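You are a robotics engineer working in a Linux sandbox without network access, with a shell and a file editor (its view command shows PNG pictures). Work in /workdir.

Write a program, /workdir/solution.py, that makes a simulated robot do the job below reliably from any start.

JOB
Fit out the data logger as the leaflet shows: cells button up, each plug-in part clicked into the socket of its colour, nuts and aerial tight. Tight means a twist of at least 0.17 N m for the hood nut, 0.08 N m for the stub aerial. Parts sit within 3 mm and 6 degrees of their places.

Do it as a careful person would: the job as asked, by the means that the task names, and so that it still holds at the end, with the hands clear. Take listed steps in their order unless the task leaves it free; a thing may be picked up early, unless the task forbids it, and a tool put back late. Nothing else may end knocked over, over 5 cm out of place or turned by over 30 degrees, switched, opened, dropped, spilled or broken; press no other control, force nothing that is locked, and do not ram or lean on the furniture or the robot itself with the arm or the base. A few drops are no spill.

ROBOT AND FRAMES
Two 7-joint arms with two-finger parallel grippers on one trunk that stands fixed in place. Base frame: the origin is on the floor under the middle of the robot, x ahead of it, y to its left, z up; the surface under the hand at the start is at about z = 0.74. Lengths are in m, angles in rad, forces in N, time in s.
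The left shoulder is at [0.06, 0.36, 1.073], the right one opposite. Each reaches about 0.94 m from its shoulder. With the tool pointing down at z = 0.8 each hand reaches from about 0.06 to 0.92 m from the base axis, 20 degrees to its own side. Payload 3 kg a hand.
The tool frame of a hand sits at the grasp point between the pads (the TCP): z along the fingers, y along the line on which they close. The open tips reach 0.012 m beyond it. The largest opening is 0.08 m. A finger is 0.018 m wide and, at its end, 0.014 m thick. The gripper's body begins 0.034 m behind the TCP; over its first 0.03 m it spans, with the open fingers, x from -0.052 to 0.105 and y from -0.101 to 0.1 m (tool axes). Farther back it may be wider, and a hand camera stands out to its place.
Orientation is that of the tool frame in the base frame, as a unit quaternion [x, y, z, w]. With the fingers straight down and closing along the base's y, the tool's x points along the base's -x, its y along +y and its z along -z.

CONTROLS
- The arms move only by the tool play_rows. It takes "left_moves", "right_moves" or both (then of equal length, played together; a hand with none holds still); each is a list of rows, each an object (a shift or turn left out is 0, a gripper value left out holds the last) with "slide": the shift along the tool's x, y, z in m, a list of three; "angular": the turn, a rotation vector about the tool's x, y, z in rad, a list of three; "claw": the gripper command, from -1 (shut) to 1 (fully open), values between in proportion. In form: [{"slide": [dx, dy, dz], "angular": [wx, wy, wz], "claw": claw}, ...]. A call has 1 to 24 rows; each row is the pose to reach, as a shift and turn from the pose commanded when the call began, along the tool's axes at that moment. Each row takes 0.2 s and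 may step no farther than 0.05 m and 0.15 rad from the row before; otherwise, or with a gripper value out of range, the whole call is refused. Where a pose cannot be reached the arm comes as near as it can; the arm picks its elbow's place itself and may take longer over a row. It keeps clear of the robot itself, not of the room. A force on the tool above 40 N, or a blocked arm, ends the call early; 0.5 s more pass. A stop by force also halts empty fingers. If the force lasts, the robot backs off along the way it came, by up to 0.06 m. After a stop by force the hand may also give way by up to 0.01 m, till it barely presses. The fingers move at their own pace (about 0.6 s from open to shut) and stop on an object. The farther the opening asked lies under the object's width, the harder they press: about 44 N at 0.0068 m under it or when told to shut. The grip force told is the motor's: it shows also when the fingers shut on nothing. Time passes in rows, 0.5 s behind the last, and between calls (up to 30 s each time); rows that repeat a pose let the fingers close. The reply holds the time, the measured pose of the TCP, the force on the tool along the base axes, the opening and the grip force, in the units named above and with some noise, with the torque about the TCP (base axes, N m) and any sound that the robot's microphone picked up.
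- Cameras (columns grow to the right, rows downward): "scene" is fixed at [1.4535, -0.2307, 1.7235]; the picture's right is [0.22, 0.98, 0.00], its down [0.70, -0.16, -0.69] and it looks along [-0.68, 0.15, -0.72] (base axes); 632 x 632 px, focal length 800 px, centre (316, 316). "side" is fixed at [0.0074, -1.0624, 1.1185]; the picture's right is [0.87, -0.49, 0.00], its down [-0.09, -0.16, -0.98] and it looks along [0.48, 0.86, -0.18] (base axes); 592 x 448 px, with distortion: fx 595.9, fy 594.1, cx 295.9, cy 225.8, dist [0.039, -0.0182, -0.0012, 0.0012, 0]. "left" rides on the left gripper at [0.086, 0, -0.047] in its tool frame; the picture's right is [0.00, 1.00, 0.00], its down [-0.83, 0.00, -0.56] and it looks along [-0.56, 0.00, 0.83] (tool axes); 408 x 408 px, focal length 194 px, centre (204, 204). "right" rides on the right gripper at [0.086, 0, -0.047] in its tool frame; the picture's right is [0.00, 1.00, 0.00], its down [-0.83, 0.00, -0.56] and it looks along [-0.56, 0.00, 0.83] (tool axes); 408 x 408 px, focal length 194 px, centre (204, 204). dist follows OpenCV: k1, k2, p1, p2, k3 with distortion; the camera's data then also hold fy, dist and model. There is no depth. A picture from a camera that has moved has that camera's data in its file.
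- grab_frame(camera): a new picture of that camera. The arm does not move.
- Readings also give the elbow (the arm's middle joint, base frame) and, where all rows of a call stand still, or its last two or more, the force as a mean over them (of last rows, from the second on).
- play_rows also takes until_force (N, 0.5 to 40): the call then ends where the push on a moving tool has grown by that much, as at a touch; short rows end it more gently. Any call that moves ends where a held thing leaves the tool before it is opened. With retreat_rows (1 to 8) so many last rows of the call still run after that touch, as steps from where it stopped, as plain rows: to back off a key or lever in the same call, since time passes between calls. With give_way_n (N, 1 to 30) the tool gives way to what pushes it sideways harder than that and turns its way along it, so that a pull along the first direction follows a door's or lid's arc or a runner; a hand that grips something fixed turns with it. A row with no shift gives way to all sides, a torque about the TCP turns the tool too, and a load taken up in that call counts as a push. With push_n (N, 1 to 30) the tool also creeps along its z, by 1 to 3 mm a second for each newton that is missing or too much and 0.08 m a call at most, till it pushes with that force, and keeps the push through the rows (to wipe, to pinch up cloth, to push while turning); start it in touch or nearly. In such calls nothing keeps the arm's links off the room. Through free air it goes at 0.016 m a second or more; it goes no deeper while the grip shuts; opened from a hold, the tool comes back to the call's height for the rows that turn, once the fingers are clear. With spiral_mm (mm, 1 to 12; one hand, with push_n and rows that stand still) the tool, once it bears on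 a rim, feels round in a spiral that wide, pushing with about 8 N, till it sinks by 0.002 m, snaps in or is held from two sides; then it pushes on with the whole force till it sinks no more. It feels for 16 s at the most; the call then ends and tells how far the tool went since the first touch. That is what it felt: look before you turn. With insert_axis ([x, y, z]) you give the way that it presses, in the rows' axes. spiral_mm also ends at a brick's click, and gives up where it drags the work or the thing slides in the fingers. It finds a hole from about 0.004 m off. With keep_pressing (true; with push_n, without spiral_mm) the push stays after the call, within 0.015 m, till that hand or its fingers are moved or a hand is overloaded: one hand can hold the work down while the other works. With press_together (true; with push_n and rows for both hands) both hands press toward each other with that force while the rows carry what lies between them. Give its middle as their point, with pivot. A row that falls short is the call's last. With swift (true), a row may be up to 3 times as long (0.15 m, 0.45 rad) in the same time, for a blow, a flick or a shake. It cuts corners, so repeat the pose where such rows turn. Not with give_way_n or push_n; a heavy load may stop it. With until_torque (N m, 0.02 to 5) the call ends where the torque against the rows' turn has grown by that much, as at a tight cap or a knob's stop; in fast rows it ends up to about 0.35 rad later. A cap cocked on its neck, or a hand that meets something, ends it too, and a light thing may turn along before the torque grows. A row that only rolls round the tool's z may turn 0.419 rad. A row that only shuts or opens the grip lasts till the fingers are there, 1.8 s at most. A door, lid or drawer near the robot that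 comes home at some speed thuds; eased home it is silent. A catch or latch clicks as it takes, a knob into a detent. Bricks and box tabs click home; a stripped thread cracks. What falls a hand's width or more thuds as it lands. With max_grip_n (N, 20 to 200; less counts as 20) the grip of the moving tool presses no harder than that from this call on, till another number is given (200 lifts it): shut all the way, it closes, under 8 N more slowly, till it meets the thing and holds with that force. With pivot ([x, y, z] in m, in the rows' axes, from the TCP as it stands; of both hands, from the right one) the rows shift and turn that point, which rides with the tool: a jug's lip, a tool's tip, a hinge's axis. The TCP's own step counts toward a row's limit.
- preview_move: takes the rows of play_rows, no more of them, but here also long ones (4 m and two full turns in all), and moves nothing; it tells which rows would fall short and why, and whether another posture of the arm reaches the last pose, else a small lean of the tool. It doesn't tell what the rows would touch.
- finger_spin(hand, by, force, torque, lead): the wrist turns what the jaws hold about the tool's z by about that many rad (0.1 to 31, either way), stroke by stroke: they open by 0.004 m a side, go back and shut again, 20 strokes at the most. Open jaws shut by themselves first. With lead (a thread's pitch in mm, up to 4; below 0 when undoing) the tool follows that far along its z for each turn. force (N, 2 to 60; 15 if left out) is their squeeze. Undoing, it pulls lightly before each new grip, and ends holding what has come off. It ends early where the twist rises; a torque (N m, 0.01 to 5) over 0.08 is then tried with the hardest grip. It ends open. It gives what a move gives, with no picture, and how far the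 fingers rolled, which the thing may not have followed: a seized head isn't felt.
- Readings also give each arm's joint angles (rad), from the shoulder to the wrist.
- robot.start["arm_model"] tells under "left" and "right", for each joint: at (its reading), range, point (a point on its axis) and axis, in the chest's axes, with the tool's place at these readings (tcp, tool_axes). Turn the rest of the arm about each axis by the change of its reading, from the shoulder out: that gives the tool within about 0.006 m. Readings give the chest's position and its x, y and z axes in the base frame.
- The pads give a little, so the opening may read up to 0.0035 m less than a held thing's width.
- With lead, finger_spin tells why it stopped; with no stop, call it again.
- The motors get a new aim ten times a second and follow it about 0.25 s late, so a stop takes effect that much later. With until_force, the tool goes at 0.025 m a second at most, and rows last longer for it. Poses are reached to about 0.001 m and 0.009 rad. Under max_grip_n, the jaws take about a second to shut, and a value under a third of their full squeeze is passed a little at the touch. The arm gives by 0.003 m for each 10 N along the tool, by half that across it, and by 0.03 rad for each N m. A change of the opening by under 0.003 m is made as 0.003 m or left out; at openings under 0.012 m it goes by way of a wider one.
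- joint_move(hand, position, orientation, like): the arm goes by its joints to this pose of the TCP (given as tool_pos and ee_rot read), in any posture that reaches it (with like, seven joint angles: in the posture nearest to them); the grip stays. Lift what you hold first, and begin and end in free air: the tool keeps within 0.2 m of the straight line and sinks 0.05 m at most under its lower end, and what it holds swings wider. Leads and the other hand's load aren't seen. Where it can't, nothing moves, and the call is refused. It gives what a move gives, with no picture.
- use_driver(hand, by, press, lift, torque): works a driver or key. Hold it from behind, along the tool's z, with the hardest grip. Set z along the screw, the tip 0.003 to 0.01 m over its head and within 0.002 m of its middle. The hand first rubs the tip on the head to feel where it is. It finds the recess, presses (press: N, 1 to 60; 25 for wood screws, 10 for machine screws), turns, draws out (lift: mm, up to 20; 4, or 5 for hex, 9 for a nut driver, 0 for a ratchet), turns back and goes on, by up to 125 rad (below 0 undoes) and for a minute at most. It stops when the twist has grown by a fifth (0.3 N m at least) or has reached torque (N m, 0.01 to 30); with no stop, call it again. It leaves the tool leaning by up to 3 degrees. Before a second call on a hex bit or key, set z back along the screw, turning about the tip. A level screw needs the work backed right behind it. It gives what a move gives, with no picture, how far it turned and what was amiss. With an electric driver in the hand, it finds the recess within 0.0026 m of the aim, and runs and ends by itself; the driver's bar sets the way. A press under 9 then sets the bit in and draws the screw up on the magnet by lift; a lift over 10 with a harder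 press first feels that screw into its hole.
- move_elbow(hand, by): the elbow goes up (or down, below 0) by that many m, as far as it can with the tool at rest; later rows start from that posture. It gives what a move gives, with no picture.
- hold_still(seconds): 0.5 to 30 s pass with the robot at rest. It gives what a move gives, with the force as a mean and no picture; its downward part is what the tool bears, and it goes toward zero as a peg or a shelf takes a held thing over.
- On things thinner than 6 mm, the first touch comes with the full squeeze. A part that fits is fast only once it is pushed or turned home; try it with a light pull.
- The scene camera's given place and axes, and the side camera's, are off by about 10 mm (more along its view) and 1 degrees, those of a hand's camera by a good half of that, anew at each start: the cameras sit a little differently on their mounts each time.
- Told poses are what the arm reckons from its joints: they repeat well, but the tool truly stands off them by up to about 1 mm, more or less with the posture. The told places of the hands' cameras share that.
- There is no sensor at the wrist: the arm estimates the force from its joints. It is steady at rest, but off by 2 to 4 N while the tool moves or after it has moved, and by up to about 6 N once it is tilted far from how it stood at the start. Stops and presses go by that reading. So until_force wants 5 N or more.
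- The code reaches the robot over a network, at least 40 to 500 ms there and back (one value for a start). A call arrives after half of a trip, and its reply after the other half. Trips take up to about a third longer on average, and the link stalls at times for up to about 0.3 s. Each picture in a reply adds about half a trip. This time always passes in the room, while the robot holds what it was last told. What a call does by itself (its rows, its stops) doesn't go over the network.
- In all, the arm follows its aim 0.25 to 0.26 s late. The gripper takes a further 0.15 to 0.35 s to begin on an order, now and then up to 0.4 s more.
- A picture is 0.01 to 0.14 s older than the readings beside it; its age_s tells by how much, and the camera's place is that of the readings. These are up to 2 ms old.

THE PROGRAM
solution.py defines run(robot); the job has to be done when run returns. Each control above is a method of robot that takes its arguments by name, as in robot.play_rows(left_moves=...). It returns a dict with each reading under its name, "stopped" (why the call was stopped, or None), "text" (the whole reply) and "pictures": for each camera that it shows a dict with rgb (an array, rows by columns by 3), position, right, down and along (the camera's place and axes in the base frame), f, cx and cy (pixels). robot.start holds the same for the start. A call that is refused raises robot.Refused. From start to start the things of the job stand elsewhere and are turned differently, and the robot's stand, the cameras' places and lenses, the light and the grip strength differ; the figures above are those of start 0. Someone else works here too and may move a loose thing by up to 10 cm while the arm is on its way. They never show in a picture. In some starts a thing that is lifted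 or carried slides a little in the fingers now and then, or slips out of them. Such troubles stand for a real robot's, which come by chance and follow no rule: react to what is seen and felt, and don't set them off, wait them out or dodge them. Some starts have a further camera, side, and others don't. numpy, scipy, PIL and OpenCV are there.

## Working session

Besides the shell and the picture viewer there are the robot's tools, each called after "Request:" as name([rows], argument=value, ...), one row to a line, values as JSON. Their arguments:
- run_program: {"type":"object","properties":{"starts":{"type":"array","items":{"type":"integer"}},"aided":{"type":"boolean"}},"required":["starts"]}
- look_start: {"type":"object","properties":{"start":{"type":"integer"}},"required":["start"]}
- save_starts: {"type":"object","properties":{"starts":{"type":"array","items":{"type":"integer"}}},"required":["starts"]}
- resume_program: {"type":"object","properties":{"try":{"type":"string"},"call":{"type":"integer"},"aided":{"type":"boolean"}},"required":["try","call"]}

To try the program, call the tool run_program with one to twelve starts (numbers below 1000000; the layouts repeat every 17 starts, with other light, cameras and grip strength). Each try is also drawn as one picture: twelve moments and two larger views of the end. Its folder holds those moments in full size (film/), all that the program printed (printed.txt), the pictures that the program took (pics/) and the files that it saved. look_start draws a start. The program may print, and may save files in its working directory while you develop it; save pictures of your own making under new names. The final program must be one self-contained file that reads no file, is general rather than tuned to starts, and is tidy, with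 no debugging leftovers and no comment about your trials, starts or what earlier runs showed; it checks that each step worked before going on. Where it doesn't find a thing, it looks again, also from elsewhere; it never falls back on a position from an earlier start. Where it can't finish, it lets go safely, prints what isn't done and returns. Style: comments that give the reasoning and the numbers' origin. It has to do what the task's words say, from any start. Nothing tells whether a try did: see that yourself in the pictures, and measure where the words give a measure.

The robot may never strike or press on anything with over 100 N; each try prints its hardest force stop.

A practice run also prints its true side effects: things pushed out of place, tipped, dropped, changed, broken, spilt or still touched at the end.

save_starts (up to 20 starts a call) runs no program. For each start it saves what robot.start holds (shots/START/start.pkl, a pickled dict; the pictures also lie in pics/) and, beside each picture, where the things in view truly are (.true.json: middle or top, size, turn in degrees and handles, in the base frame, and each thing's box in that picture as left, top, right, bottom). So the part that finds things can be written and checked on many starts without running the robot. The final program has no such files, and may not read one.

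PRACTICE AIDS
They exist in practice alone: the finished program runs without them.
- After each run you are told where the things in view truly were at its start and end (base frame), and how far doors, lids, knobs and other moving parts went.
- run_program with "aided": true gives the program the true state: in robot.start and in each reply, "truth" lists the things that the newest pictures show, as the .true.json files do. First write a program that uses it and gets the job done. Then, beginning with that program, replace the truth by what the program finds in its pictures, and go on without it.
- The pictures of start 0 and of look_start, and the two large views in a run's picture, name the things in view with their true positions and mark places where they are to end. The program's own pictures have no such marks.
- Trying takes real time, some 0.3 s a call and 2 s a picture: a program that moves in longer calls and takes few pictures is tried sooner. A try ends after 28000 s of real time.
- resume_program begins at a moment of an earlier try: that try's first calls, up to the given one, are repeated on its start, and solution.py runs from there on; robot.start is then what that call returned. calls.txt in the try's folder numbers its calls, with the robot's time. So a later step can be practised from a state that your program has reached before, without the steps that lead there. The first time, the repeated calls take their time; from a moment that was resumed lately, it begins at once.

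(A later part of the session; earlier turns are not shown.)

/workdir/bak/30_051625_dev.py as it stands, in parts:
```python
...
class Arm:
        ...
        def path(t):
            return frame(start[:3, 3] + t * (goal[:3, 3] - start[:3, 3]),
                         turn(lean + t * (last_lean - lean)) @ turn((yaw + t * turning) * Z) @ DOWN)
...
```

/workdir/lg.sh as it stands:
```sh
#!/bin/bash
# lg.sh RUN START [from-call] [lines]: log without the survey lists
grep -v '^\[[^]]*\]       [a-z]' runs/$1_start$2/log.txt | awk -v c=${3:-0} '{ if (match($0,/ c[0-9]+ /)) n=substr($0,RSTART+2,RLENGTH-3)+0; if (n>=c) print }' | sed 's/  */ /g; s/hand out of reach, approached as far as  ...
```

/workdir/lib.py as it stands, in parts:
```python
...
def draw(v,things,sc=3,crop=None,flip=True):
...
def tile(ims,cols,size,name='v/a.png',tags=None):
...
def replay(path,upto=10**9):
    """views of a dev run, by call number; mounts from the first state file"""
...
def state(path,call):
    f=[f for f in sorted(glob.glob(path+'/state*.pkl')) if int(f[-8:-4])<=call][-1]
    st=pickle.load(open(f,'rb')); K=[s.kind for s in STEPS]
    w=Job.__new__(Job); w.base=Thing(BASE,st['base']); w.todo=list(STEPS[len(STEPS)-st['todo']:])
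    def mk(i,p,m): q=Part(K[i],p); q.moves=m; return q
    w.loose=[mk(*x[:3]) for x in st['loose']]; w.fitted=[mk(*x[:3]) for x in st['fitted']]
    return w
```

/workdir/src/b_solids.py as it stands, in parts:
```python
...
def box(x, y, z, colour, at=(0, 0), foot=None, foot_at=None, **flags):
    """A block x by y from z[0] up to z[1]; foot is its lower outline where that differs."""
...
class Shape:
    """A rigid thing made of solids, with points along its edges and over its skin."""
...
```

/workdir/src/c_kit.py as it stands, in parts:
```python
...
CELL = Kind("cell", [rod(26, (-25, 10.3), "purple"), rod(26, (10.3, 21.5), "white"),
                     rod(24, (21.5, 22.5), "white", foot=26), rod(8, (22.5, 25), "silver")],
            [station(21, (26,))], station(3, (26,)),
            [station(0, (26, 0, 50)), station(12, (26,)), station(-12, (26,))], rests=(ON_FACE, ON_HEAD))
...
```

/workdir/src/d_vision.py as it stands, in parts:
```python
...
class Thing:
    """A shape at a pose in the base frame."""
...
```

```bash
cd /workdir; for s in 0 2 5 9 13; do echo "== $s"; grep -E "press: before|FITTED|TROUBLE in (confirm|fit)" runs/015_start$s/log.txt | sed 's/  */ /g; s/^\[[^c]*\(c[0-9]*\)[^]]*\]/\1/' | paste - - | cut -c1-150; done; grep -n "c781" runs/015_start5/log.txt
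```

```text
== 0
c137 press: before [ 0.5 -0.3 -0.1] after [ 2.3 -1.4 -0.2]	c141 FITTED cell 1 
c168 press: before [0. 0.5 0.1] after [1.2 1.8 0. ]	c172 FITTED cell 2 
c198 press: before [ 0. -0.3 -0.1] after [ 1.3 1.2 -0.3]	c202 FITTED cell 3 
c284 press: before [ 0.1 0.2 -1.1] after [ 1.5 1.5 -1.2]	c288 FITTED desiccant canister 
c317 press: before [ 0.3 -0.1 6.6] after [-0.8 0.3 -0.1]	c328 FITTED circuit board 
c397 press: before [ 0.3 -0.1 5.5] after [-1.4 -2.2 -0.1]	c401 FITTED blue plug click
c492 press: before [-0. -0.7 5.3] after [ 1.2 -0.9 -0.4]	c496 FITTED yellow plug click
c541 press: before [-0.3 -0.4 5.1] after [ 0.2 -1.1 -0.9]	c545 FITTED red plug click
c590 press: before [-0.2 0.2 6.4] after [-1. 2.5 2.3]	c594 FITTED radio module click
c666 press: before [0.9 0. 6.2] after [ 0.4 -1.8 1.1]	c670 FITTED memory module click
c718 press: before [ 0.2 -0.7 6.2] after [-0.6 0.6 1. ]	c722 FITTED fuse click
c748 press: before [ 0.1 -0. 4. ] after [ 0.4 -0.5 -0.4]	c759 FITTED hood 
c786 press: before [-0.4 -0.2 5.7] after [-0.4 -0.2 5.7]	c794 FITTED nut 1 
c821 press: before [0.1 0.4 5.9] after [0.1 0.4 5.9]	c829 FITTED nut 2 
c854 press: before [-0.2 0.8 4. ] after [-0.2 0.8 4. ]	c861 FITTED aerial 
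== 2
c115 press: before [ 0.5 0.1 -0. ] after [ 2.2 -1.5 -0.3]	c119 FITTED cell 1 
c174 press: before [0.1 0.2 0. ] after [ 1.4 -0.9 -0.2]	c178 FITTED cell 2 
c233 press: before [0.3 0.2 0.2] after [ 2.2 -1.8 -0.1]	c237 FITTED cell 3 
c296 press: before [1. 0.1 0.1] after [ 2. -1.2 0.2]	c300 FITTED cell 4 
c327 press: before [-0.2 0.4 -0.6] after [ 1.2 0.9 -0.8]	c331 FITTED desiccant canister 
c360 press: before [ 0.3 -0.1 -0.2] after [ 0.8 -0.5 -0.2]	c372 FITTED circuit board 
c439 press: before [-0. -0.3 4.4] after [ 0.1 -0.9 -0.3]	c443 FITTED blue plug click
c518 press: before [-0.4 -0.8 6.3] after [-0.1 -0.1 1.1]	c522 FITTED white plug click
c565 press: before [-0.1 -1.2 5.5] after [-2.4 -3.2 0.1]	c569 FITTED yellow plug click
c644 press: before [-0.1 -0.1 6.2] after [-2.6 -2.1 -0.3]	c648 FITTED red plug click
c694 press: before [0.9 0.2 7.3] after [ 0.3 -1.1 0.6]	c698 FITTED radio module click
c804 press: before [ 0.2 -0.9 5.8] after [-1.5 -1.9 3.4]	c808 TROUBLE in confirm : the fuse is not home
c838 press: before [-0.2 0.8 9.5] after [-1.5 1.5 9. ]	c842 FITTED fuse click
c868 press: before [-0.1 -0.3 0.1] after [ 1. -0.2 0.1]	c879 FITTED hood 
c932 press: before [ 0. -0.5 5.7] after [ 0. -0.5 5.7]	c940 FITTED nut 1 
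c966 press: before [-0. -0.2 6.2] after [-0. -0.2 6.2]	
== 5
c87 press: before [ 0.2 -0. 0.1] after [ 0.9 1.5 -0. ]	c91 FITTED cell 1 
c117 press: before [-0.1 0.3 0.3] after [ 1.2 1.3 -0.3]	c121 FITTED cell 2 
c174 press: before [0.2 0. 0.4] after [ 1.5 1.8 -0. ]	c178 FITTED cell 3 
c234 press: before [-0.1 0.2 -0.1] after [ 2.4 -2.4 -0.4]	c238 FITTED cell 4 
c265 press: before [ 0. 0.5 -0.6] after [ 1.2 1.2 -0.8]	c269 FITTED desiccant canister 
c298 press: before [0.2 0.1 0.2] after [ 0.7 -0.3 -0.1]	c310 FITTED circuit board 
c409 press: before [-0.4 -0. 5.8] after [-2.6 -1.2 0.3]	c413 FITTED blue plug click
c456 press: before [0.5 0.1 8. ] after [-2.2 -0.8 -0.2]	c460 FITTED white plug click
c530 press: before [ 0.4 -0.1 7.3] after [-1.7 -0.8 -0.6]	c534 FITTED yellow plug click
c608 press: before [-0.1 0.1 5.5] after [-1.4 -0.9 0.2]	c612 FITTED red plug click
c711 press: before [-0. -0.3 7.8] after [-1.3 -0.7 -0.2]	c715 FITTED radio module click
c781 press: before [-0. -0.4 7.8] after [-2.2 0.9 5.8]	c785 FITTED memory module 
c860 press: before [1. 0.3 7.6] after [-1.2 0.6 -0.3]	c864 FITTED fuse click
c890 press: before [-0.3 0. 2.6] after [ 0.3 -1.2 0.4]	c901 FITTED hood 
c930 press: before [-0.1 -0.1 5.8] after [-0.1 -0.1 5.8]	c938 FITTED nut 1 
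c967 press: before [0.3 0.2 5.7] after [0.3 0.2 5.7]	c975 FITTED nut 2 
c1000 press: before [-0.4 -0.8 2.6] after [-0.4 -0.8 2.6]	c1007 FITTED aerial 
== 9
c84 press: before [ 0.2 0.1 -0.3] after [ 1.3 2.3 -3. ]	c88 FITTED cell 1 
c118 press: before [-0.5 -0.1 -0.2] after [ 2.6 3.5 -1.3]	c122 FITTED cell 2 
c150 press: before [-0.3 -0. 0. ] after [ 2.1 2.9 -0.5]	c154 FITTED cell 3 
c180 press: before [ 0.5 0.5 -0. ] after [ 1.8 2.2 -2.2]	c184 FITTED cell 4 
c230 press: before [ 0.2 -0.6 8.4] after [ 0.2 -1.5 -1.5]	c234 FITTED desiccant canister 
c260 press: before [-0.2 0.1 0.6] after [ 0.3 -0.1 0.4]	c272 FITTED circuit board 
c346 press: before [-0.4 -0.6 5.3] after [ 0.3 -1.4 -0. ]	c350 FITTED blue plug click
c393 press: before [-0.1 -0.5 5.7] after [-1.3 -2.7 0.4]	c397 FITTED white plug click
c473 press: before [ 0.5 -0.5 5.3] after [ 1.1 -1.4 0.1]	c477 FITTED yellow plug click
c524 press: before [-0.6 -0.5 5.7] after [-3. -2.4 1.8]	c528 FITTED red plug click
c571 press: before [-0.1 -0.6 7. ] after [ 2. -0.1 0.7]	c575 FITTED radio module click
c646 press: before [ 0.5 -1.1 7. ] after [-1.4 -2.8 1.6]	c650 FITTED memory module click
c725 press: before [ 0. -0.3 7.6] after [ 1. -1.7 0.2]	c729 FITTED fuse click
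c755 press: before [-0.9 -0.4 0.9] after [ 0.5 -1. -0. ]	c766 FITTED hood 
c793 press: before [ 0.2 -0. 6.2] after [ 0.2 -0. 6.2]	c801 FITTED nut 1 
c828 press: before [-0.1 0. 6.3] after [-0.1 0. 6.3]	c836 FITTED nut 2 
c877 press: before [ 0.4 -0.5 4. ] after [ 0.4 -0.5 4. ]	c884 FITTED aerial 
== 13
c87 press: before [-0.5 0. -0.1] after [ 0.8 0.9 -0.4]	c91 FITTED cell 1 
c181 press: before [ 0.3 -0.4 0.2] after [ 2.1 1.2 -0.2]	c185 FITTED cell 2 
c241 press: before [-0. -0.5 -0.3] after [ 1.4 -1.3 -0.4]	c245 FITTED cell 3 
c299 press: before [ 0.6 0.6 -0.6] after [ 1.7 1. -1.1]	c303 FITTED desiccant canister 
c329 press: before [0.5 0.5 0.7] after [0.5 0.5 0.1]	c340 FITTED circuit board 
c485 press: before [ 0.6 -0.4 6. ] after [-1.8 -1.8 0.1]	c489 FITTED blue plug click
c538 press: before [ 0. -0.4 7. ] after [-0.5 -0.8 -0.3]	c542 FITTED white plug click
c618 press: before [ 0.1 -0.4 5.5] after [-1.8 -1.4 0. ]	c622 FITTED yellow plug click
c697 press: before [-0.2 -0.8 4.6] after [ 1.4 -1.4 -0.3]	c701 FITTED red plug click
c744 press: before [-0.2 -0.2 7.3] after [-1.8 0.2 1.2]	c748 FITTED radio module click
c823 press: before [ 0.6 -0.3 5.6] after [ 0. -0.8 0.7]	c827 FITTED memory module click
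c904 press: before [ 0.8 -0.4 6.6] after [-1.1 -1.3 3.5]	c908 FITTED fuse click
248:[1462.2 c781 p157]    call play_rows {'push_n': 28, 'spiral_mm': 4} -> stopped in row 8 (left hand): it sank and bears again, or is held from two sides; the commanded pose is now the measured one ['the left tool went since the first touch: [-0.0025, 0.0012, -0.0018]'] [570.2  47.4 801.8] F [-0.6, -3.2, -0.8] w 0.0119
249:[1462.2 c781 p157]   press: before [-0.  -0.4  7.8] after [-2.2  0.9  5.8]
```

```bash
cd /workdir; W=330 ./lg.sh 015 0 203 24; echo; W=330 ./lg.sh 015 0 400 22
```

```text
[ 352.4 c214 p56] inspect 3 cell [ 843. -220.4 751.7] q 0.52 ERR [ 1. -1.4 -1.3] tilt 90/90 moved 4.9
[ 352.4 c214 p56] pick cell right move cost 7.5/3.2 yaw 73 lean 15 w 50/55 at [ 843.9 -217.4 755.7]
[ 360.1 c218 p57] track cell moved [ 0. 1.7 -0.2 -0. -0. -0. ] q 0.55 ERR [ 1. 0.3 -1.5] tilt 90/90
[ 363.7 c220 p57] call play_rows {'until_force': 8} -> stopped in row 2 (right hand): the force on the tool changed by as much as was asked; the commanded pose now lies on the row's line, as far along as the tool got [] [ 844. -216.4 763.9] F [0.5, -1.4, 0.4] w 0.0547
[ 363.7 c220 p57] TROUBLE in pick : the right hand met something
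[ 363.7 c220 p57] survey missing []
[ 363.7 c220 p57] recovered []
[ 363.7 c220 p57] STEP cell 4 cpu 61
[ 380.2 c232 p60] inspect 3 cell [ 842.8 -219.9 752.6] q 0.52 ERR [ 0.8 -0.9 -0.4] tilt 90/90 moved 0.8
[ 380.2 c232 p60] pick cell right move cost 7.5/3.2 yaw 73 lean 15 w 50/55 at [ 843.7 -216.9 756.5]
[ 387.9 c236 p61] track cell moved [-0.2 0.4 -0.4 0. 0. -0.2] q 0.57 ERR [ 0.6 -0.5 -0.9] tilt 90/90
[ 391.5 c238 p61] call play_rows {'until_force': 8} -> stopped in row 2 (right hand): the force on the tool changed by as much as was asked; the commanded pose now lies on the row's line, as far along as the tool got [] [ 843.1 -216.9 763.4] F [2.5, -1.2, 2.3] w 0.0547
[ 391.5 c238 p61] TROUBLE in pick : the right hand met something
[ 391.5 c238 p61] survey missing []
[ 391.5 c238 p61] recovered []
[ 391.5 c238 p61] STEP cell 4 cpu 62
[ 408.1 c250 p64] inspect 3 cell [ 842.8 -219.9 752.7] q 0.53 ERR [ 0.8 -0.9 -0.3] tilt 90/90 moved 0.4
[ 408.1 c250 p64] pick cell right move cost 7.5/3.2 yaw 73 lean 15 w 50/55 at [ 843.7 -216.9 756.6]
[ 415.9 c254 p65] track cell moved [-0.2 0.4 -0.8 -0. 0. 0.5] q 0.53 ERR [ 0.6 -0.5 -1.1] tilt 90/90
[ 419.5 c256 p65] call play_rows {'until_force': 8} -> stopped in row 2 (right hand): the force on the tool changed by as much as was asked; the commanded pose now lies on the row's line, as far along as the tool got [] [ 843.1 -216.7 763.7] F [1.7, 1.0, 1.5] w 0.0547
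[ 419.5 c256 p65] TROUBLE in pick : the right hand met something
[ 419.5 c256 p65] SKIPPED cell 4
[ 419.5 c256 p65] STEP desiccant canister cpu 64
[ 434.6 c268 p68] inspect 3 desiccant canister [ 718.5 -266.2 767.3] q 0.53 ERR [ 0.5 -0.2 -0.9] tilt 0/0 moved 1.4

[ 647.1 c401 p92] track blue plug moved [-1.7 0.9 -6.8 0.3 -0.8 -0.6] q 0.48 ERR [-0.1 2. -8.1] tilt 1/1
[ 647.1 c401 p92] FITTED blue plug click
[ 647.1 c401 p92] STEP white plug cpu 75
[ 654.1 c405 p93] call joint_move {'hand': 'right'} -> stopped (right hand): the force on the tool passed its limit at 54 N (the readings are from after the stop); the commanded pose is now the measured one [] [ 323.3 -462.5 810.9] F [4.1, 4.1, -2.0] w 0.0752
[ 654.1 c405 p93] TROUBLE in travel : stopped (right hand): the force on the tool passed its limit at 54 N (the readings are from after the stop); the commanded pose is now the measured one
[ 654.1 c405 p93] survey missing []
[ 654.1 c405 p93] recovered []
[ 654.1 c405 p93] STEP white plug cpu 76
[ 661.6 c410 p94] call joint_move {'hand': 'right'} -> stopped (right hand): the force on the tool passed its limit at 66 N (the readings are from after the stop); the commanded pose is now the measured one [] [ 324.7 -463. 811.7] F [5.1, 4.9, -3.3] w 0.0743
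[ 661.6 c410 p94] TROUBLE in travel : stopped (right hand): the force on the tool passed its limit at 66 N (the readings are from after the stop); the commanded pose is now the measured one
[ 661.6 c410 p94] survey missing []
[ 661.6 c410 p94] recovered []
[ 661.6 c410 p94] STEP white plug cpu 77
[ 669.2 c415 p95] call joint_move {'hand': 'right'} -> stopped (right hand): the force on the tool passed its limit at 58 N (the readings are from after the stop); the commanded pose is now the measured one [] [ 324.3 -461.5 810.9] F [1.6, 1.9, 0.7] w 0.0782
[ 669.2 c415 p95] TROUBLE in travel : stopped (right hand): the force on the tool passed its limit at 58 N (the readings are from after the stop); the commanded pose is now the measured one
[ 669.2 c415 p95] SKIPPED white plug
[ 669.2 c415 p95] STEP yellow plug cpu 79
[ 697.1 c433 p98] inspect 3 yellow plug [564. -90.8 755.9] q 0.53 ERR [-0. 0.2 -0.1] tilt 90/90 moved 0.5
[ 697.1 c433 p98] pick yellow plug right move cost 7.4/3.3 yaw 72 lean 0 w 25/34 at [565.2 -87. 764.9]
[ 704.1 c437 p99] track yellow plug moved [-0.5 -0. -0.1 0. -0. -0.3] q 0.45 ERR [-0.5 0.2 -0.2] tilt 90/90
[ 710.3 c441 p99] picked w 0.0237
[ 716.4 c446 p100] track yellow plug moved [-0.5 0.4 1.2 0.1 1.5 -0.1] q 0.50 ERR [-1. -0.4 -0.4] tilt 90/89
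```

```bash
cd /workdir; cat rec.py; python rec.py runs/015_start0 right 386 416; cat t11.py; cat lib.py
```

```text
import pickle,sys,numpy as np
def recs(path):
    f=open(path+'/rec.pkl','rb'); out=[pickle.load(f)]
    while True:
        try: out.append(pickle.load(f))
        except EOFError: return out
if __name__=='__main__':
    r=recs(sys.argv[1]); h=sys.argv[2]
    for i in range(int(sys.argv[3]),int(sys.argv[4])+1):
        n,x=r[i]
        if isinstance(x,str) or n=='grab_frame': print(i,n,x if isinstance(x,str) else ''); continue
        print(i,n,round(x['time_s'],1),np.round(np.array(x[h+'_tool_pos'])*1000,1),x[h+'_ee_rot'],'F',x[h+'_contact_force'],'w',x[h+'_width'],'q',x[h+'_joint angles'],x['stopped'])
        if len(sys.argv)>5: print('    ',x['text'][:int(sys.argv[5])])
386 play_rows 618.0 [4.198e+02 1.000e-01 8.705e+02] [-0.653, 0.654, 0.269, 0.27] F [1.3, -0.9, -1.6] w 0.0099 q [0.654, 0.211, 0.061, 2.443, 1.709, 0.557, -2.428] None
387 play_rows 619.3 [4.198e+02 1.000e-01 8.706e+02] [-0.653, 0.654, 0.269, 0.27] F [1.5, -0.6, -1.8] w 0.0278 q [0.654, 0.211, 0.061, 2.443, 1.709, 0.557, -2.426] None
388 play_rows 621.0 [4.198e+02 1.000e-01 8.705e+02] [-0.653, 0.654, 0.269, 0.27] F [2.5, -0.6, -2.1] w 0.0278 q [0.654, 0.211, 0.061, 2.443, 1.709, 0.557, -2.426] None
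389 play_rows 622.5 [ 420.4 -100.2  869.8] [-0.653, 0.654, 0.27, 0.27] F [0.9, 0.6, 0.5] w 0.0278 q [0.527, 0.094, -0.038, 2.613, 1.578, 0.675, -2.503] None
390 play_rows 623.9 [420.3 -99.8 869.7] [-0.653, 0.654, 0.269, 0.27] F [0.8, 0.6, 0.4] w 0.08 q [0.529, 0.094, -0.037, 2.611, 1.576, 0.674, -2.501] None
391 joint_move 627.6 [ 339.3 -469.7  980.1] [-0.002, 1.0, 0.001, 0.001] F [0.6, 3.2, 0.9] w 0.08 q [-0.367, -0.682, -0.01, 2.951, -0.005, 0.873, -0.374] None
392 joint_move 630.6 [ 339.6 -469.7  979.9] [-0.003, 1.0, 0.001, 0.001] F [0.8, 2.2, 1.4] w 0.08 q [-0.365, -0.681, -0.009, 2.95, -0.005, 0.871, -0.375] None
393 hold_still 631.8 [ 339.6 -469.6  980. ] [-0.003, 1.0, 0.001, 0.001] F [0.6, 2.2, 1.4] w 0.08 q [-0.365, -0.681, -0.009, 2.95, -0.005, 0.871, -0.375] None
394 grab_frame 
395 play_rows 633.6 [ 339.5 -469.6  980.1] [-0.003, 1.0, 0.001, 0.001] F [0.6, 2.2, 1.5] w 0.08 q [-0.365, -0.681, -0.009, 2.95, -0.005, 0.871, -0.375] None
396 play_rows 635.1 [ 339.6 -469.6  980. ] [-0.003, 1.0, 0.001, 0.001] F [0.6, 0.9, 2.0] w 0.08 q [-0.367, -0.681, -0.009, 2.95, -0.005, 0.871, -0.375] stopped in row 2 (left hand): the force on the tool changed by as much as was asked; the commanded pose now lies on the row's line, as far along as the tool got
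397 play_rows 643.7 [ 339.7 -469.5  980.1] [-0.003, 1.0, 0.001, 0.001] F [0.1, 2.2, 1.9] w 0.08 q [-0.365, -0.681, -0.01, 2.95, -0.005, 0.871, -0.375] stopped in row 8 (left hand): it sank and bears again, or is held from two sides; the commanded pose is now the measured one
398 play_rows 644.8 [ 339.5 -469.6  980. ] [-0.003, 1.0, 0.001, 0.001] F [0.0, 2.0, 1.9] w 0.08 q [-0.365, -0.681, -0.01, 2.95, -0.005, 0.871, -0.375] None
399 play_rows 645.9 [ 339.5 -469.6  980.1] [-0.003, 1.0, 0.001, 0.001] F [0.8, 2.2, 1.0] w 0.08 q [-0.365, -0.681, -0.009, 2.95, -0.005, 0.873, -0.375] None
400 hold_still 647.1 [ 339.6 -469.5  980. ] [-0.003, 1.0, 0.001, 0.001] F [0.8, 2.2, 1.0] w 0.08 q [-0.365, -0.681, -0.009, 2.95, -0.005, 0.871, -0.374] None
401 grab_frame 
402 joint_move 651.0 [ 365.5 -413.2  816.9] [-0.001, 0.966, 0.001, -0.259] F [1.7, -1.2, 2.4] w 0.08 q [-0.185, 0.148, 0.04, 2.648, -0.099, 0.867, -0.059] None
403 hold_still 652.2 [ 365.2 -413.2  816.8] [0.0, 0.966, 0.002, -0.258] F [1.5, -1.3, 2.6] w 0.08 q [-0.187, 0.148, 0.04, 2.648, -0.098, 0.866, -0.059] None
404 grab_frame 
405 joint_move 654.1 [ 323.3 -462.5  810.9] [0.123, 0.96, 0.04, -0.248] F [4.1, 4.1, -2.0] w 0.0752 q [-0.293, 0.108, -0.061, 2.74, -0.037, 0.801, -0.07] stopped (right hand): the force on the tool passed its limit at 54 N (the readings are from after the stop); the commanded pose is now the measured one
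406 play_rows 657.4 [ 323.7 -462.7  810.8] [0.122, 0.961, 0.042, -0.246] F [2.6, 3.6, -0.2] w 0.0796 q [-0.293, 0.108, -0.061, 2.74, -0.033, 0.798, -0.073] None
407 joint_move 658.5 [ 365.7 -412.6  816.5] [0.001, 0.965, -0.001, -0.261] F [-1.5, 1.6, 1.4] w 0.08 q [-0.18, 0.152, 0.038, 2.644, -0.101, 0.871, -0.052] None
408 hold_still 659.7 [ 365.4 -413.   816.6] [0.003, 0.966, 0.001, -0.26] F [-1.5, 1.5, 1.3] w 0.08 q [-0.182, 0.15, 0.038, 2.646, -0.099, 0.869, -0.054] None
409 grab_frame 
410 joint_move 661.6 [ 324.7 -463.   811.7] [0.134, 0.96, 0.039, -0.242] F [5.1, 4.9, -3.3] w 0.0743 q [-0.29, 0.101, -0.066, 2.745, -0.03, 0.791, -0.054] stopped (right hand): the force on the tool passed its limit at 66 N (the readings are from after the stop); the commanded pose is now the measured one
411 play_rows 665.0 [ 325.5 -463.   811.8] [0.135, 0.96, 0.04, -0.24] F [3.0, 5.3, -0.8] w 0.0794 q [-0.291, 0.101, -0.066, 2.745, -0.024, 0.787, -0.058] None
412 joint_move 666.1 [ 364.8 -413.   816.7] [-0.001, 0.965, 0.001, -0.26] F [-0.5, -0.3, 0.0] w 0.08 q [-0.178, 0.15, 0.035, 2.646, -0.099, 0.871, -0.061] None
413 hold_still 667.3 [ 364.7 -413.2  816.7] [0.0, 0.966, 0.002, -0.26] F [0.0, 0.6, 0.0] w 0.08 q [-0.18, 0.15, 0.033, 2.648, -0.096, 0.869, -0.063] None
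414 grab_frame 
415 joint_move 669.2 [ 324.3 -461.5  810.9] [0.126, 0.96, 0.039, -0.247] F [1.6, 1.9, 0.7] w 0.0782 q [-0.283, 0.108, -0.066, 2.74, -0.033, 0.798, -0.061] stopped (right hand): the force on the tool passed its limit at 58 N (the readings are from after the stop); the commanded pose is now the measured one
416 play_rows 671.0 [ 323.8 -462.   811. ] [0.127, 0.96, 0.038, -0.247] F [2.6, 2.9, -2.8] w 0.0745 q [-0.284, 0.108, -0.068, 2.74, -0.035, 0.799, -0.059] None
from lib import *
def setup(path,call):
    r=recs(path); w=state(path,call)
    class Rb: start=r[0]
    w.rig=Rig(Rb); w.arms=w.rig.arms
    st=pickle.load(open(sorted(glob.glob(path+'/state*.pkl'))[0],'rb'))
    for a,d in zip(w.arms,st['arms']): a.mount=d['mount']; a.light=d['light']
    w.rig.reading=[x for n,x in r[1:call+1] if n!='grab_frame' and not isinstance(x,str)][-1]
    return w
def arc(a,goal):
    q0,q1=a.read('joint angles'),a.solve(goal); P=np.array([a.forward(q)[0][:3,3] for q in np.linspace(q0,q1,30)])
    d=unit(P[-1]-P[0]); off=(P-P[0])-np.outer((P-P[0])@d,d)
    print('goal',goal[:3,3]*1000,lean_and_yaw(goal),'\n',q0,q1,'dev',np.linalg.norm(off,axis=1).max(),'sink',min(P[0,2],P[-1,2])-P[:,2].min())
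if __name__=='__main__':
    w=setup('runs/014_start2',506); R=w.arms[1]
    w.travel=lambda a,g,o=None: arc(a,g); w.look=lambda a:None
    w.tour(R,[(-0.27,-0.18)],0.04)
    w=setup('runs/014_start9',240); R=w.arms[1]
    w2=state('runs/014_start9',360)
    for p in w2.loose:
        if p.kind.is_large: print(p.name,p.pose)
    part=[p for p in w.loose if p.kind is CANISTER][0]; w.loose.remove(part)
    hold=inverse(R.pose)@shift(z=0.051)@part.pose
    h=handover(R,CANISTER,hold,R.width,w.seat_of(w.todo[0])[1],w.room()); arc(R,h.offer)
    w=setup('runs/014_start9',92); R=w.arms[1]
    def tr(a,g,o=None):
        arc(a,g); print(w.room().lift(hand_at(g,WIDEST)),[a.solve(shift(z=z)@g) for z in (0.02,0.05,0.1)])
    w.travel=tr; w.look=lambda a:None
    t=np.array([0.765,-0.125,0.775]); w.view_of(R,t,t+(0.03,0,0.135))
# offline helpers: loads src/*.py into this namespace
import glob,pickle,time,sys
for _f in sorted(glob.glob('/workdir/src/*.py')): exec(compile(open(_f).read(),_f,'exec'))
np.set_printoptions(precision=2,suppress=True,linewidth=170)
def load(path):
    kit,start,log=pickle.load(open(path+'/log.pkl','rb'))
    class Rb: pass
    Rb.start=start; rig=Rig(Rb); out=[]
    for tag,h,r,s in log:
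        rig.reading=s; a=rig.arms[h=='right']; v=View(a,r['pictures'][h]); v.tag=tag; v.truth=r.get('truth'); v.raw=r['pictures'][h]['rgb']; out.append(v)
    return kit,rig,out
def draw(v,things,sc=3,crop=None,flip=True):
    im=cv2.resize(v.raw[:,:,::-1],None,fx=sc,fy=sc,interpolation=cv2.INTER_CUBIC).copy()
    for t in things:
        i,_=t.shape.visible_edges(carry(inverse(t.pose),v.eye))
        for p in v.project(carry(t.pose,t.shape.points[i])):
            if abs(p).max()<2000: cv2.circle(im,tuple(np.round((p+0.5)*sc-0.5).astype(int)),1 if sc>2.5 else 0,(0,255,0),-1)
    if crop is not None:
        c=v.project(crop[0]); r=crop[1]*v.f/np.linalg.norm(crop[0]-v.eye)
        im=cv2.getRectSubPix(im,(int(2*r*sc),int(2*r*sc)),tuple(np.clip(c,0,407)*sc))
    return im[::-1,::-1] if flip else im
def tile(ims,cols,size,name='v/a.png',tags=None):
    o=[]
    for i,im in enumerate(ims):
        k=min(size/im.shape[1],size/im.shape[0]); r=cv2.resize(im,None,fx=k,fy=k,interpolation=cv2.INTER_AREA if k<1 else cv2.INTER_LINEAR)[:size,:size]
        if r.ndim==2: r=np.dstack([r]*3)
        c=np.zeros((size,size,3),np.uint8); c[:r.shape[0],:r.shape[1]]=r
        if tags: cv2.putText(c,str(tags[i]),(3,14),0,0.45,(0,255,255),1)
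        o.append(c)
    while len(o)%cols: o.append(o[0]*0)
    cv2.imwrite('/workdir/'+name,np.vstack([np.hstack(o[i:i+cols]) for i in range(0,len(o),cols)]))
def calibrated(n,run='009'):
    import os
    kit,rig,vs=load(f'/workdir/runs/{run}_start{n}')
    f=f'/workdir/v/cal_{run}_{n}.pkl'
    if not os.path.exists(f):
        out=[]
        for a in rig.arms:
            mine=[v for v in vs if v.arm is a and v.tag in('start','base','hood','survey')]
            bv=[v for v in mine if v.tag=='base']
            rough_mount(a,mine); base=Thing(BASE,max([rough_kit(v) for v in bv],key=lambda f:f[0])[1])
            print(fit_mount(a,base,bv)); out.append((a.mount,base.pose))
        pickle.dump(out,open(f,'wb'))
    out=pickle.load(open(f,'rb'))
    for a,o in zip(rig.arms,out): a.mount=o[0]
    rig.kit=out[0][1]
    return kit,rig,vs
KN={'lithium cell':CELL,'desiccant canister':CANISTER,'blade fuse':MODULES[2],'memory module':MODULES[1],'radio module':MODULES[0],'hood nut':NUT,'circuit board':BOARD,'logger hood':HOOD}
def truths(truth):
    out=[];k=3
    for t in truth:
        if t['name']=='terminal plug': out.append((PLUGS[k],t)); k-=1
        elif t['name'] in KN: out.append((KN[t['name']],t))
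    return out
def compare(p,truth):
    c=[t for k,t in truths(truth) if k is p.kind]
    if not c: return f'{p.name[:8]:8} {p.pose[:3,3]*1000} tilt {angle_between(p.pose[:3,2],Z)/DEG:.0f}'
    mid=carry(p.pose,p.shape.middle)
    t=min(c,key=lambda t:np.linalg.norm(t['centre']-mid))
    dy=(heading(p.pose[:,0])/DEG-t['yaw']+90)%180-90
    return f"{p.name[:8]:8} {(mid-t['centre'])*1000} tilt {angle_between(p.pose[:3,2],Z)/DEG:.0f}/{t['tilt']} dyaw {dy:.0f}"
def errors(p,truth):
    c=[t for k,t in truths(truth) if k is p.kind]
    if not c: return None
    mid=carry(p.pose,p.shape.middle)
    t=min(c,key=lambda t:np.linalg.norm(t['centre']-mid))
    tilt=angle_between(p.pose[:3,2],Z)/DEG
    return np.linalg.norm(mid-t['centre'])*1000,abs(tilt-t['tilt'])
def show(p,truth,lim=(2.5,9)):
    e=errors(p,truth)
    if e is None or e[0]>lim[0] or e[1]>lim[1] or p.quality<0.3: print('   ',compare(p,truth),round(p.quality,2))
from rec import recs
def replay(path,upto=10**9):
    """views of a dev run, by call number; mounts from the first state file"""
    import os
    r=recs(path)
    class Rb: start=r[0]
    rig=Rig(Rb); st=pickle.load(open(sorted(glob.glob(path+'/state*.pkl'))[0],'rb'))
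    for a,d in zip(rig.arms,st['arms']): a.mount=d['mount']; a.light=d['light']
    out={}
    for i,(n,x) in enumerate(r[1:upto+1],1):
        if isinstance(x,str): continue
        if n=='grab_frame':
            (h,p),=x['pictures'].items(); p={**p,'rgb':cv2.imdecode(p['rgb'],1)}
            v=View(rig.arms[h=='right'],p); v.raw=p['rgb']; v.truth=x.get('truth'); v.call=i; out[i]=v
        else: rig.reading=x
    rig.kit=st['base']
    return rig,out
def state(path,call):
    f=[f for f in sorted(glob.glob(path+'/state*.pkl')) if int(f[-8:-4])<=call][-1]
    st=pickle.load(open(f,'rb')); K=[s.kind for s in STEPS]
    w=Job.__new__(Job); w.base=Thing(BASE,st['base']); w.todo=list(STEPS[len(STEPS)-st['todo']:])
    def mk(i,p,m): q=Part(K[i],p); q.moves=m; return q
    w.loose=[mk(*x[:3]) for x in st['loose']]; w.fitted=[mk(*x[:3]) for x in st['fitted']]
    return w
```

```bash
cd /workdir; grep -E "white plug" runs/015_start0/log.txt | head; ls runs/015_start0 | head -30; cat > /tmp/a.py <<'E'
import sys; sys.path.insert(0,'/workdir')
from lib import *
rig,vs=replay('runs/015_start0',405)
sc=cv2.imread('start0/pics/000_scene.png')
tile([sc,vs[404].raw[::-1,::-1,::-1]],2,632)
E
python /tmp/a.py
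```

```text
[ 182.3 c109 p35]       white plug [ 291.2 -408.5  764.1] tilt 62 q 0.21
[ 647.1 c401 p92] STEP white plug cpu 75
[ 654.1 c405 p93] STEP white plug cpu 76
[ 661.6 c410 p94] STEP white plug cpu 77
[ 669.2 c415 p95] SKIPPED white plug
calls.txt
film
film.png
log.txt
pics
printed.txt
rec.pkl
solution.py
state0109.pkl
state0141.pkl
state0172.pkl
state0202.pkl
state0220.pkl
state0238.pkl
state0256.pkl
state0288.pkl
state0328.pkl
state0355.pkl
state0401.pkl
state0405.pkl
state0410.pkl
state0415.pkl
state0450.pkl
state0496.pkl
state0545.pkl
state0594.pkl
state0622.pkl
state0670.pkl
state0722.pkl
state0759.pkl
```

View /workdir/v/a.png

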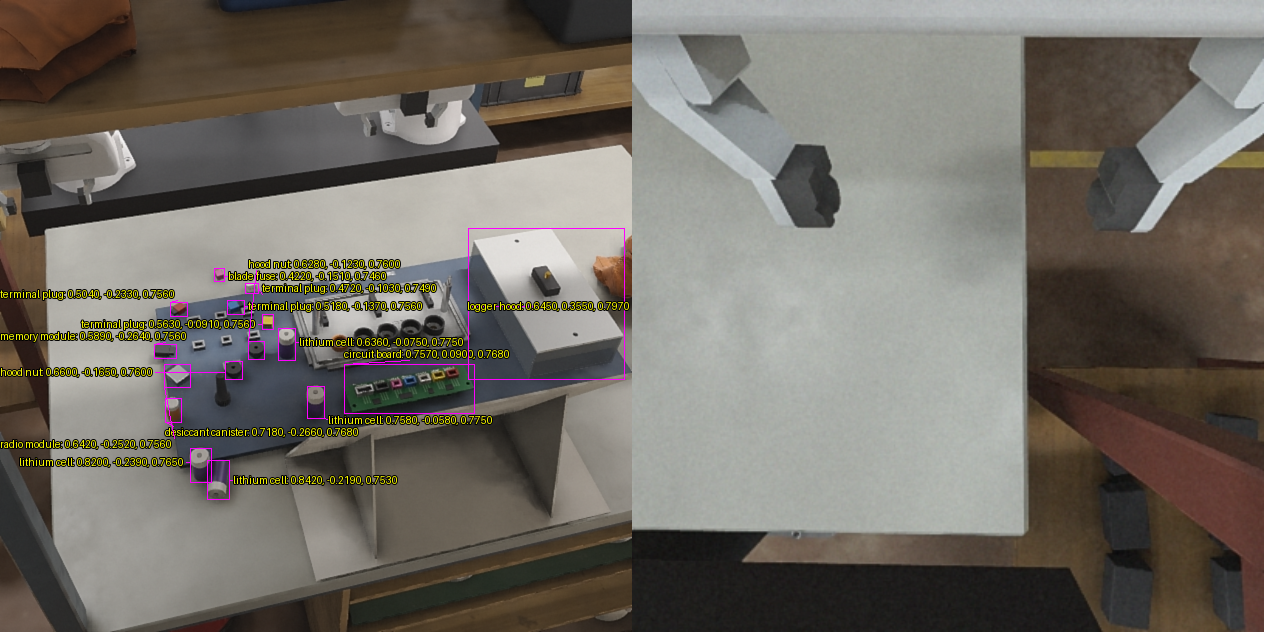

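```bash
cd /workdir; ls shots | tr '\n' ' '; ls shots/0 shots/0/pics; cat > /tmp/a.py <<'E'
import sys,os; sys.path.insert(0,'/workdir')
from lib import *
ims=[];tags=[]
for n in sorted(map(int,os.listdir('shots'))):
    f=glob.glob(f'shots/{n}/pics/*side.png')
    if f: ims.append(cv2.imread(f[0])); tags.append(n)
print(tags)
tile(ims[:6],3,500,tags=tags)
E
python /tmp/a.py
```

```text
0 1 10 11 12 13 14 15 16 2 3 4 5 6 7 8 9 shots/0:
pics
start.pkl

shots/0/pics:
000_left.json
000_left.png
000_left.true.json
000_right.json
000_right.png
000_right.true.json
000_scene.json
000_scene.png
000_scene.true.json
000_side.json
000_side.png
000_side.true.json
[0, 1, 2, 3, 4, 5, 6, 7, 8, 9, 10, 11, 12, 13, 14, 15, 16]
```

View /workdir/v/a.png

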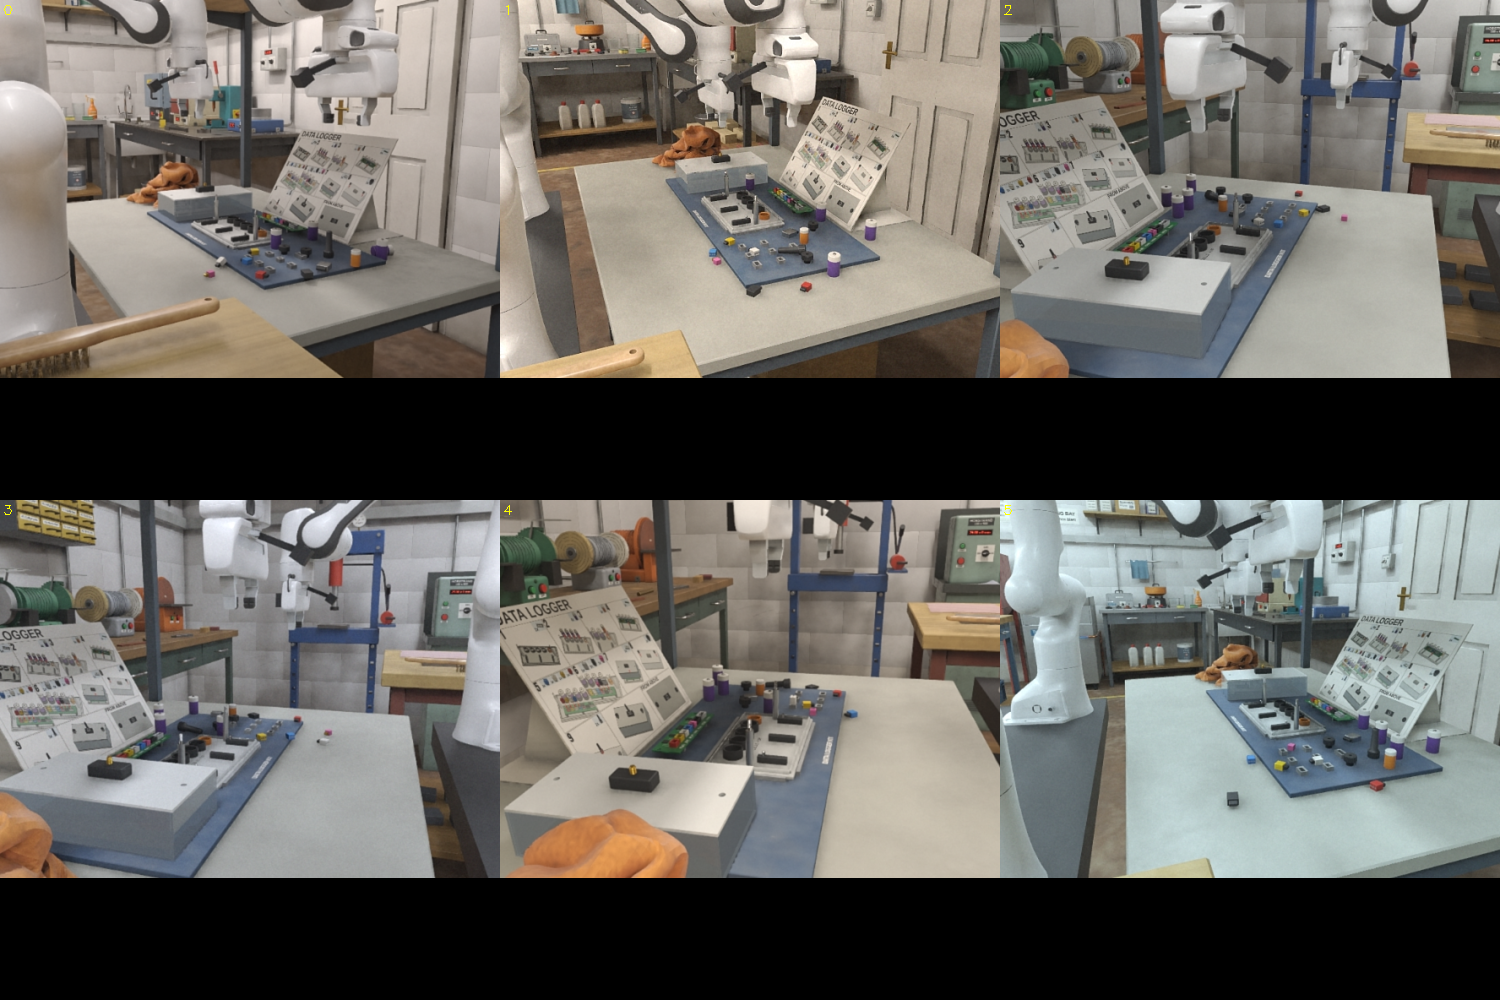

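```bash
cd /workdir; cat > /tmp/a.py <<'E'
import sys,os; sys.path.insert(0,'/workdir')
from lib import *
rig,vs=replay('runs/015_start0',260)
w=state('runs/015_start0',240)
cell=[p for p in w.loose if p.kind is CELL][0]
mat=Thing(Shape([box(315,710,(-10,0),'mat',(32.5,-5))]),w.kit)
ks=[k for k in vs if 224<k<237]; print(ks)
tile([draw(vs[k],[cell,mat,vs[k].hand],sc=4,crop=(cell.place,0.075)) for k in ks],4,400,tags=ks)
E
python /tmp/a.py; python tr.py 2>/dev/null | head -5; cat tr.py
```

```text
[226, 229, 232, 236]
0: fuse(422,-151,746,y101,t90) boar(757,90,768,y-90,t0) cani(718,-266,768,y144,t0) nut(628,-123,760,y-1,t0) nut(660,-165,760,y41,t0) cell(758,-58,775,y-147,t0) cell(636,-75,775,y53,t0) cell(842,-219,753,y-106,t90) cell(820,-239,765,y60,t0) hood(645,355,797,y0,t0) modu(589,-264,756,y-16,t90) modu(642,-252,756,y122,t90) plug(504,-233,756,y-149,t90) plug(563,-91,756,y73,t90) plug(472,-103,749,y100,t59) plug(518,-137,756,y14,t90) 
1: fuse(465,-142,746,y17,t90) boar(757,90,768,y-90,t0) cani(681,-144,768,y91,t0) nut(734,-90,760,y-63,t0) nut(643,-232,760,y148,t0) cell(702,250,775,y-5,t0) cell(783,-42,775,y-134,t0) cell(848,-168,765,y-34,t0) cell(677,-286,765,y-130,t0) hood(645,355,797,y0,t0) modu(497,-288,746,y-57,t90) modu(671,-93,756,y-72,t90) plug(594,-318,746,y123,t90) plug(515,-83,756,y109,t90) plug(551,-149,756,y15,t90) plug(472,-99,746,y-26,t90) 
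2: fuse(462,-196,746,y-179,t90) boar(807,90,768,y-90,t0) cani(734,-143,768,y155,t0) nut(780,-252,760,y-18,t0) nut(697,-215,760,y-158,t0) cell(815,-75,775,y-90,t0) cell(815,-130,775,y-90,t0) cell(886,-162,765,y-160,t0) cell(875,-283,765,y30,t0) hood(700,327,797,y5,t0) modu(519,-238,746,y-39,t90) modu(692,-118,756,y-13,t90) plug(598,-336,746,y-6,t90) plug(549,-173,756,y153,t90) plug(634,-86,756,y-113,t90) plug(587,-88,756,y-180,t90) 
3: fuse(412,-289,746,y-21,t90) boar(757,-10,768,y-90,t0) cani(673,-350,768,y107,t0) nut(667,-223,760,y78,t0) nut(650,-295,760,y-84,t0) cell(786,-158,775,y-178,t0) cell(639,-179,775,y-116,t0) cell(859,-288,765,y-99,t0) cell(791,-362,775,y86,t0) hood(645,255,797,y0,t0) modu(620,-365,756,y-125,t90) modu(717,-355,756,y102,t90) plug(499,-357,756,y-2,t90) plug(548,-181,756,y-134,t90) plug(414,-215,746,y-107,t90) plug(488,-208,756,y-144,t90) 
4: fuse(543,-89,756,y-179,t90) boar(757,90,768,y-90,t0) cani(679,-196,768,y-114,t0) nut(692,-102,760,y-137,t0) nut(720,-227,760,y-179,t0) cell(785,-135,775,y-104,t0) cell(632,-74,775,y67,t0) cell(765,-185,775,y-90,t0) cell(802,-261,775,y-88,t0) hood(705,398,796,y-2,t4) modu(568,-294,746,y143,t90) modu(697,-152,756,y-63,t90) plug(504,-221,756,y-12,t90) plug(558,-129,756,y100,t90) plug(590,-120,763,y-90,t0) plug(468,-114,746,y-48,t90) 
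import json,glob
def truth(i):
    out={}
    for f in glob.glob(f'shots/{i}/pics/*.true.json'):
        for t in json.load(open(f))['things']:
            key=(t['name'],tuple(t.get('centre',t.get('top',[0]))))
            out[key]=t
    return sorted(out.values(),key=lambda t:t['name'])
if __name__=='__main__':
    names={}
    for i in range(17):
        s=f'{i}: '
        for t in truth(i):
            names.setdefault(t['name'],set()).add((tuple(t['size']),tuple(t.keys())))
            c=t['centre']
            s+=f"{t['name'].split()[-1][:4]}({c[0]*1000:.0f},{c[1]*1000:.0f},{c[2]*1000:.0f},y{t['yaw']:.0f},t{t['tilt']}) "
        print(s)
    print(names)
```

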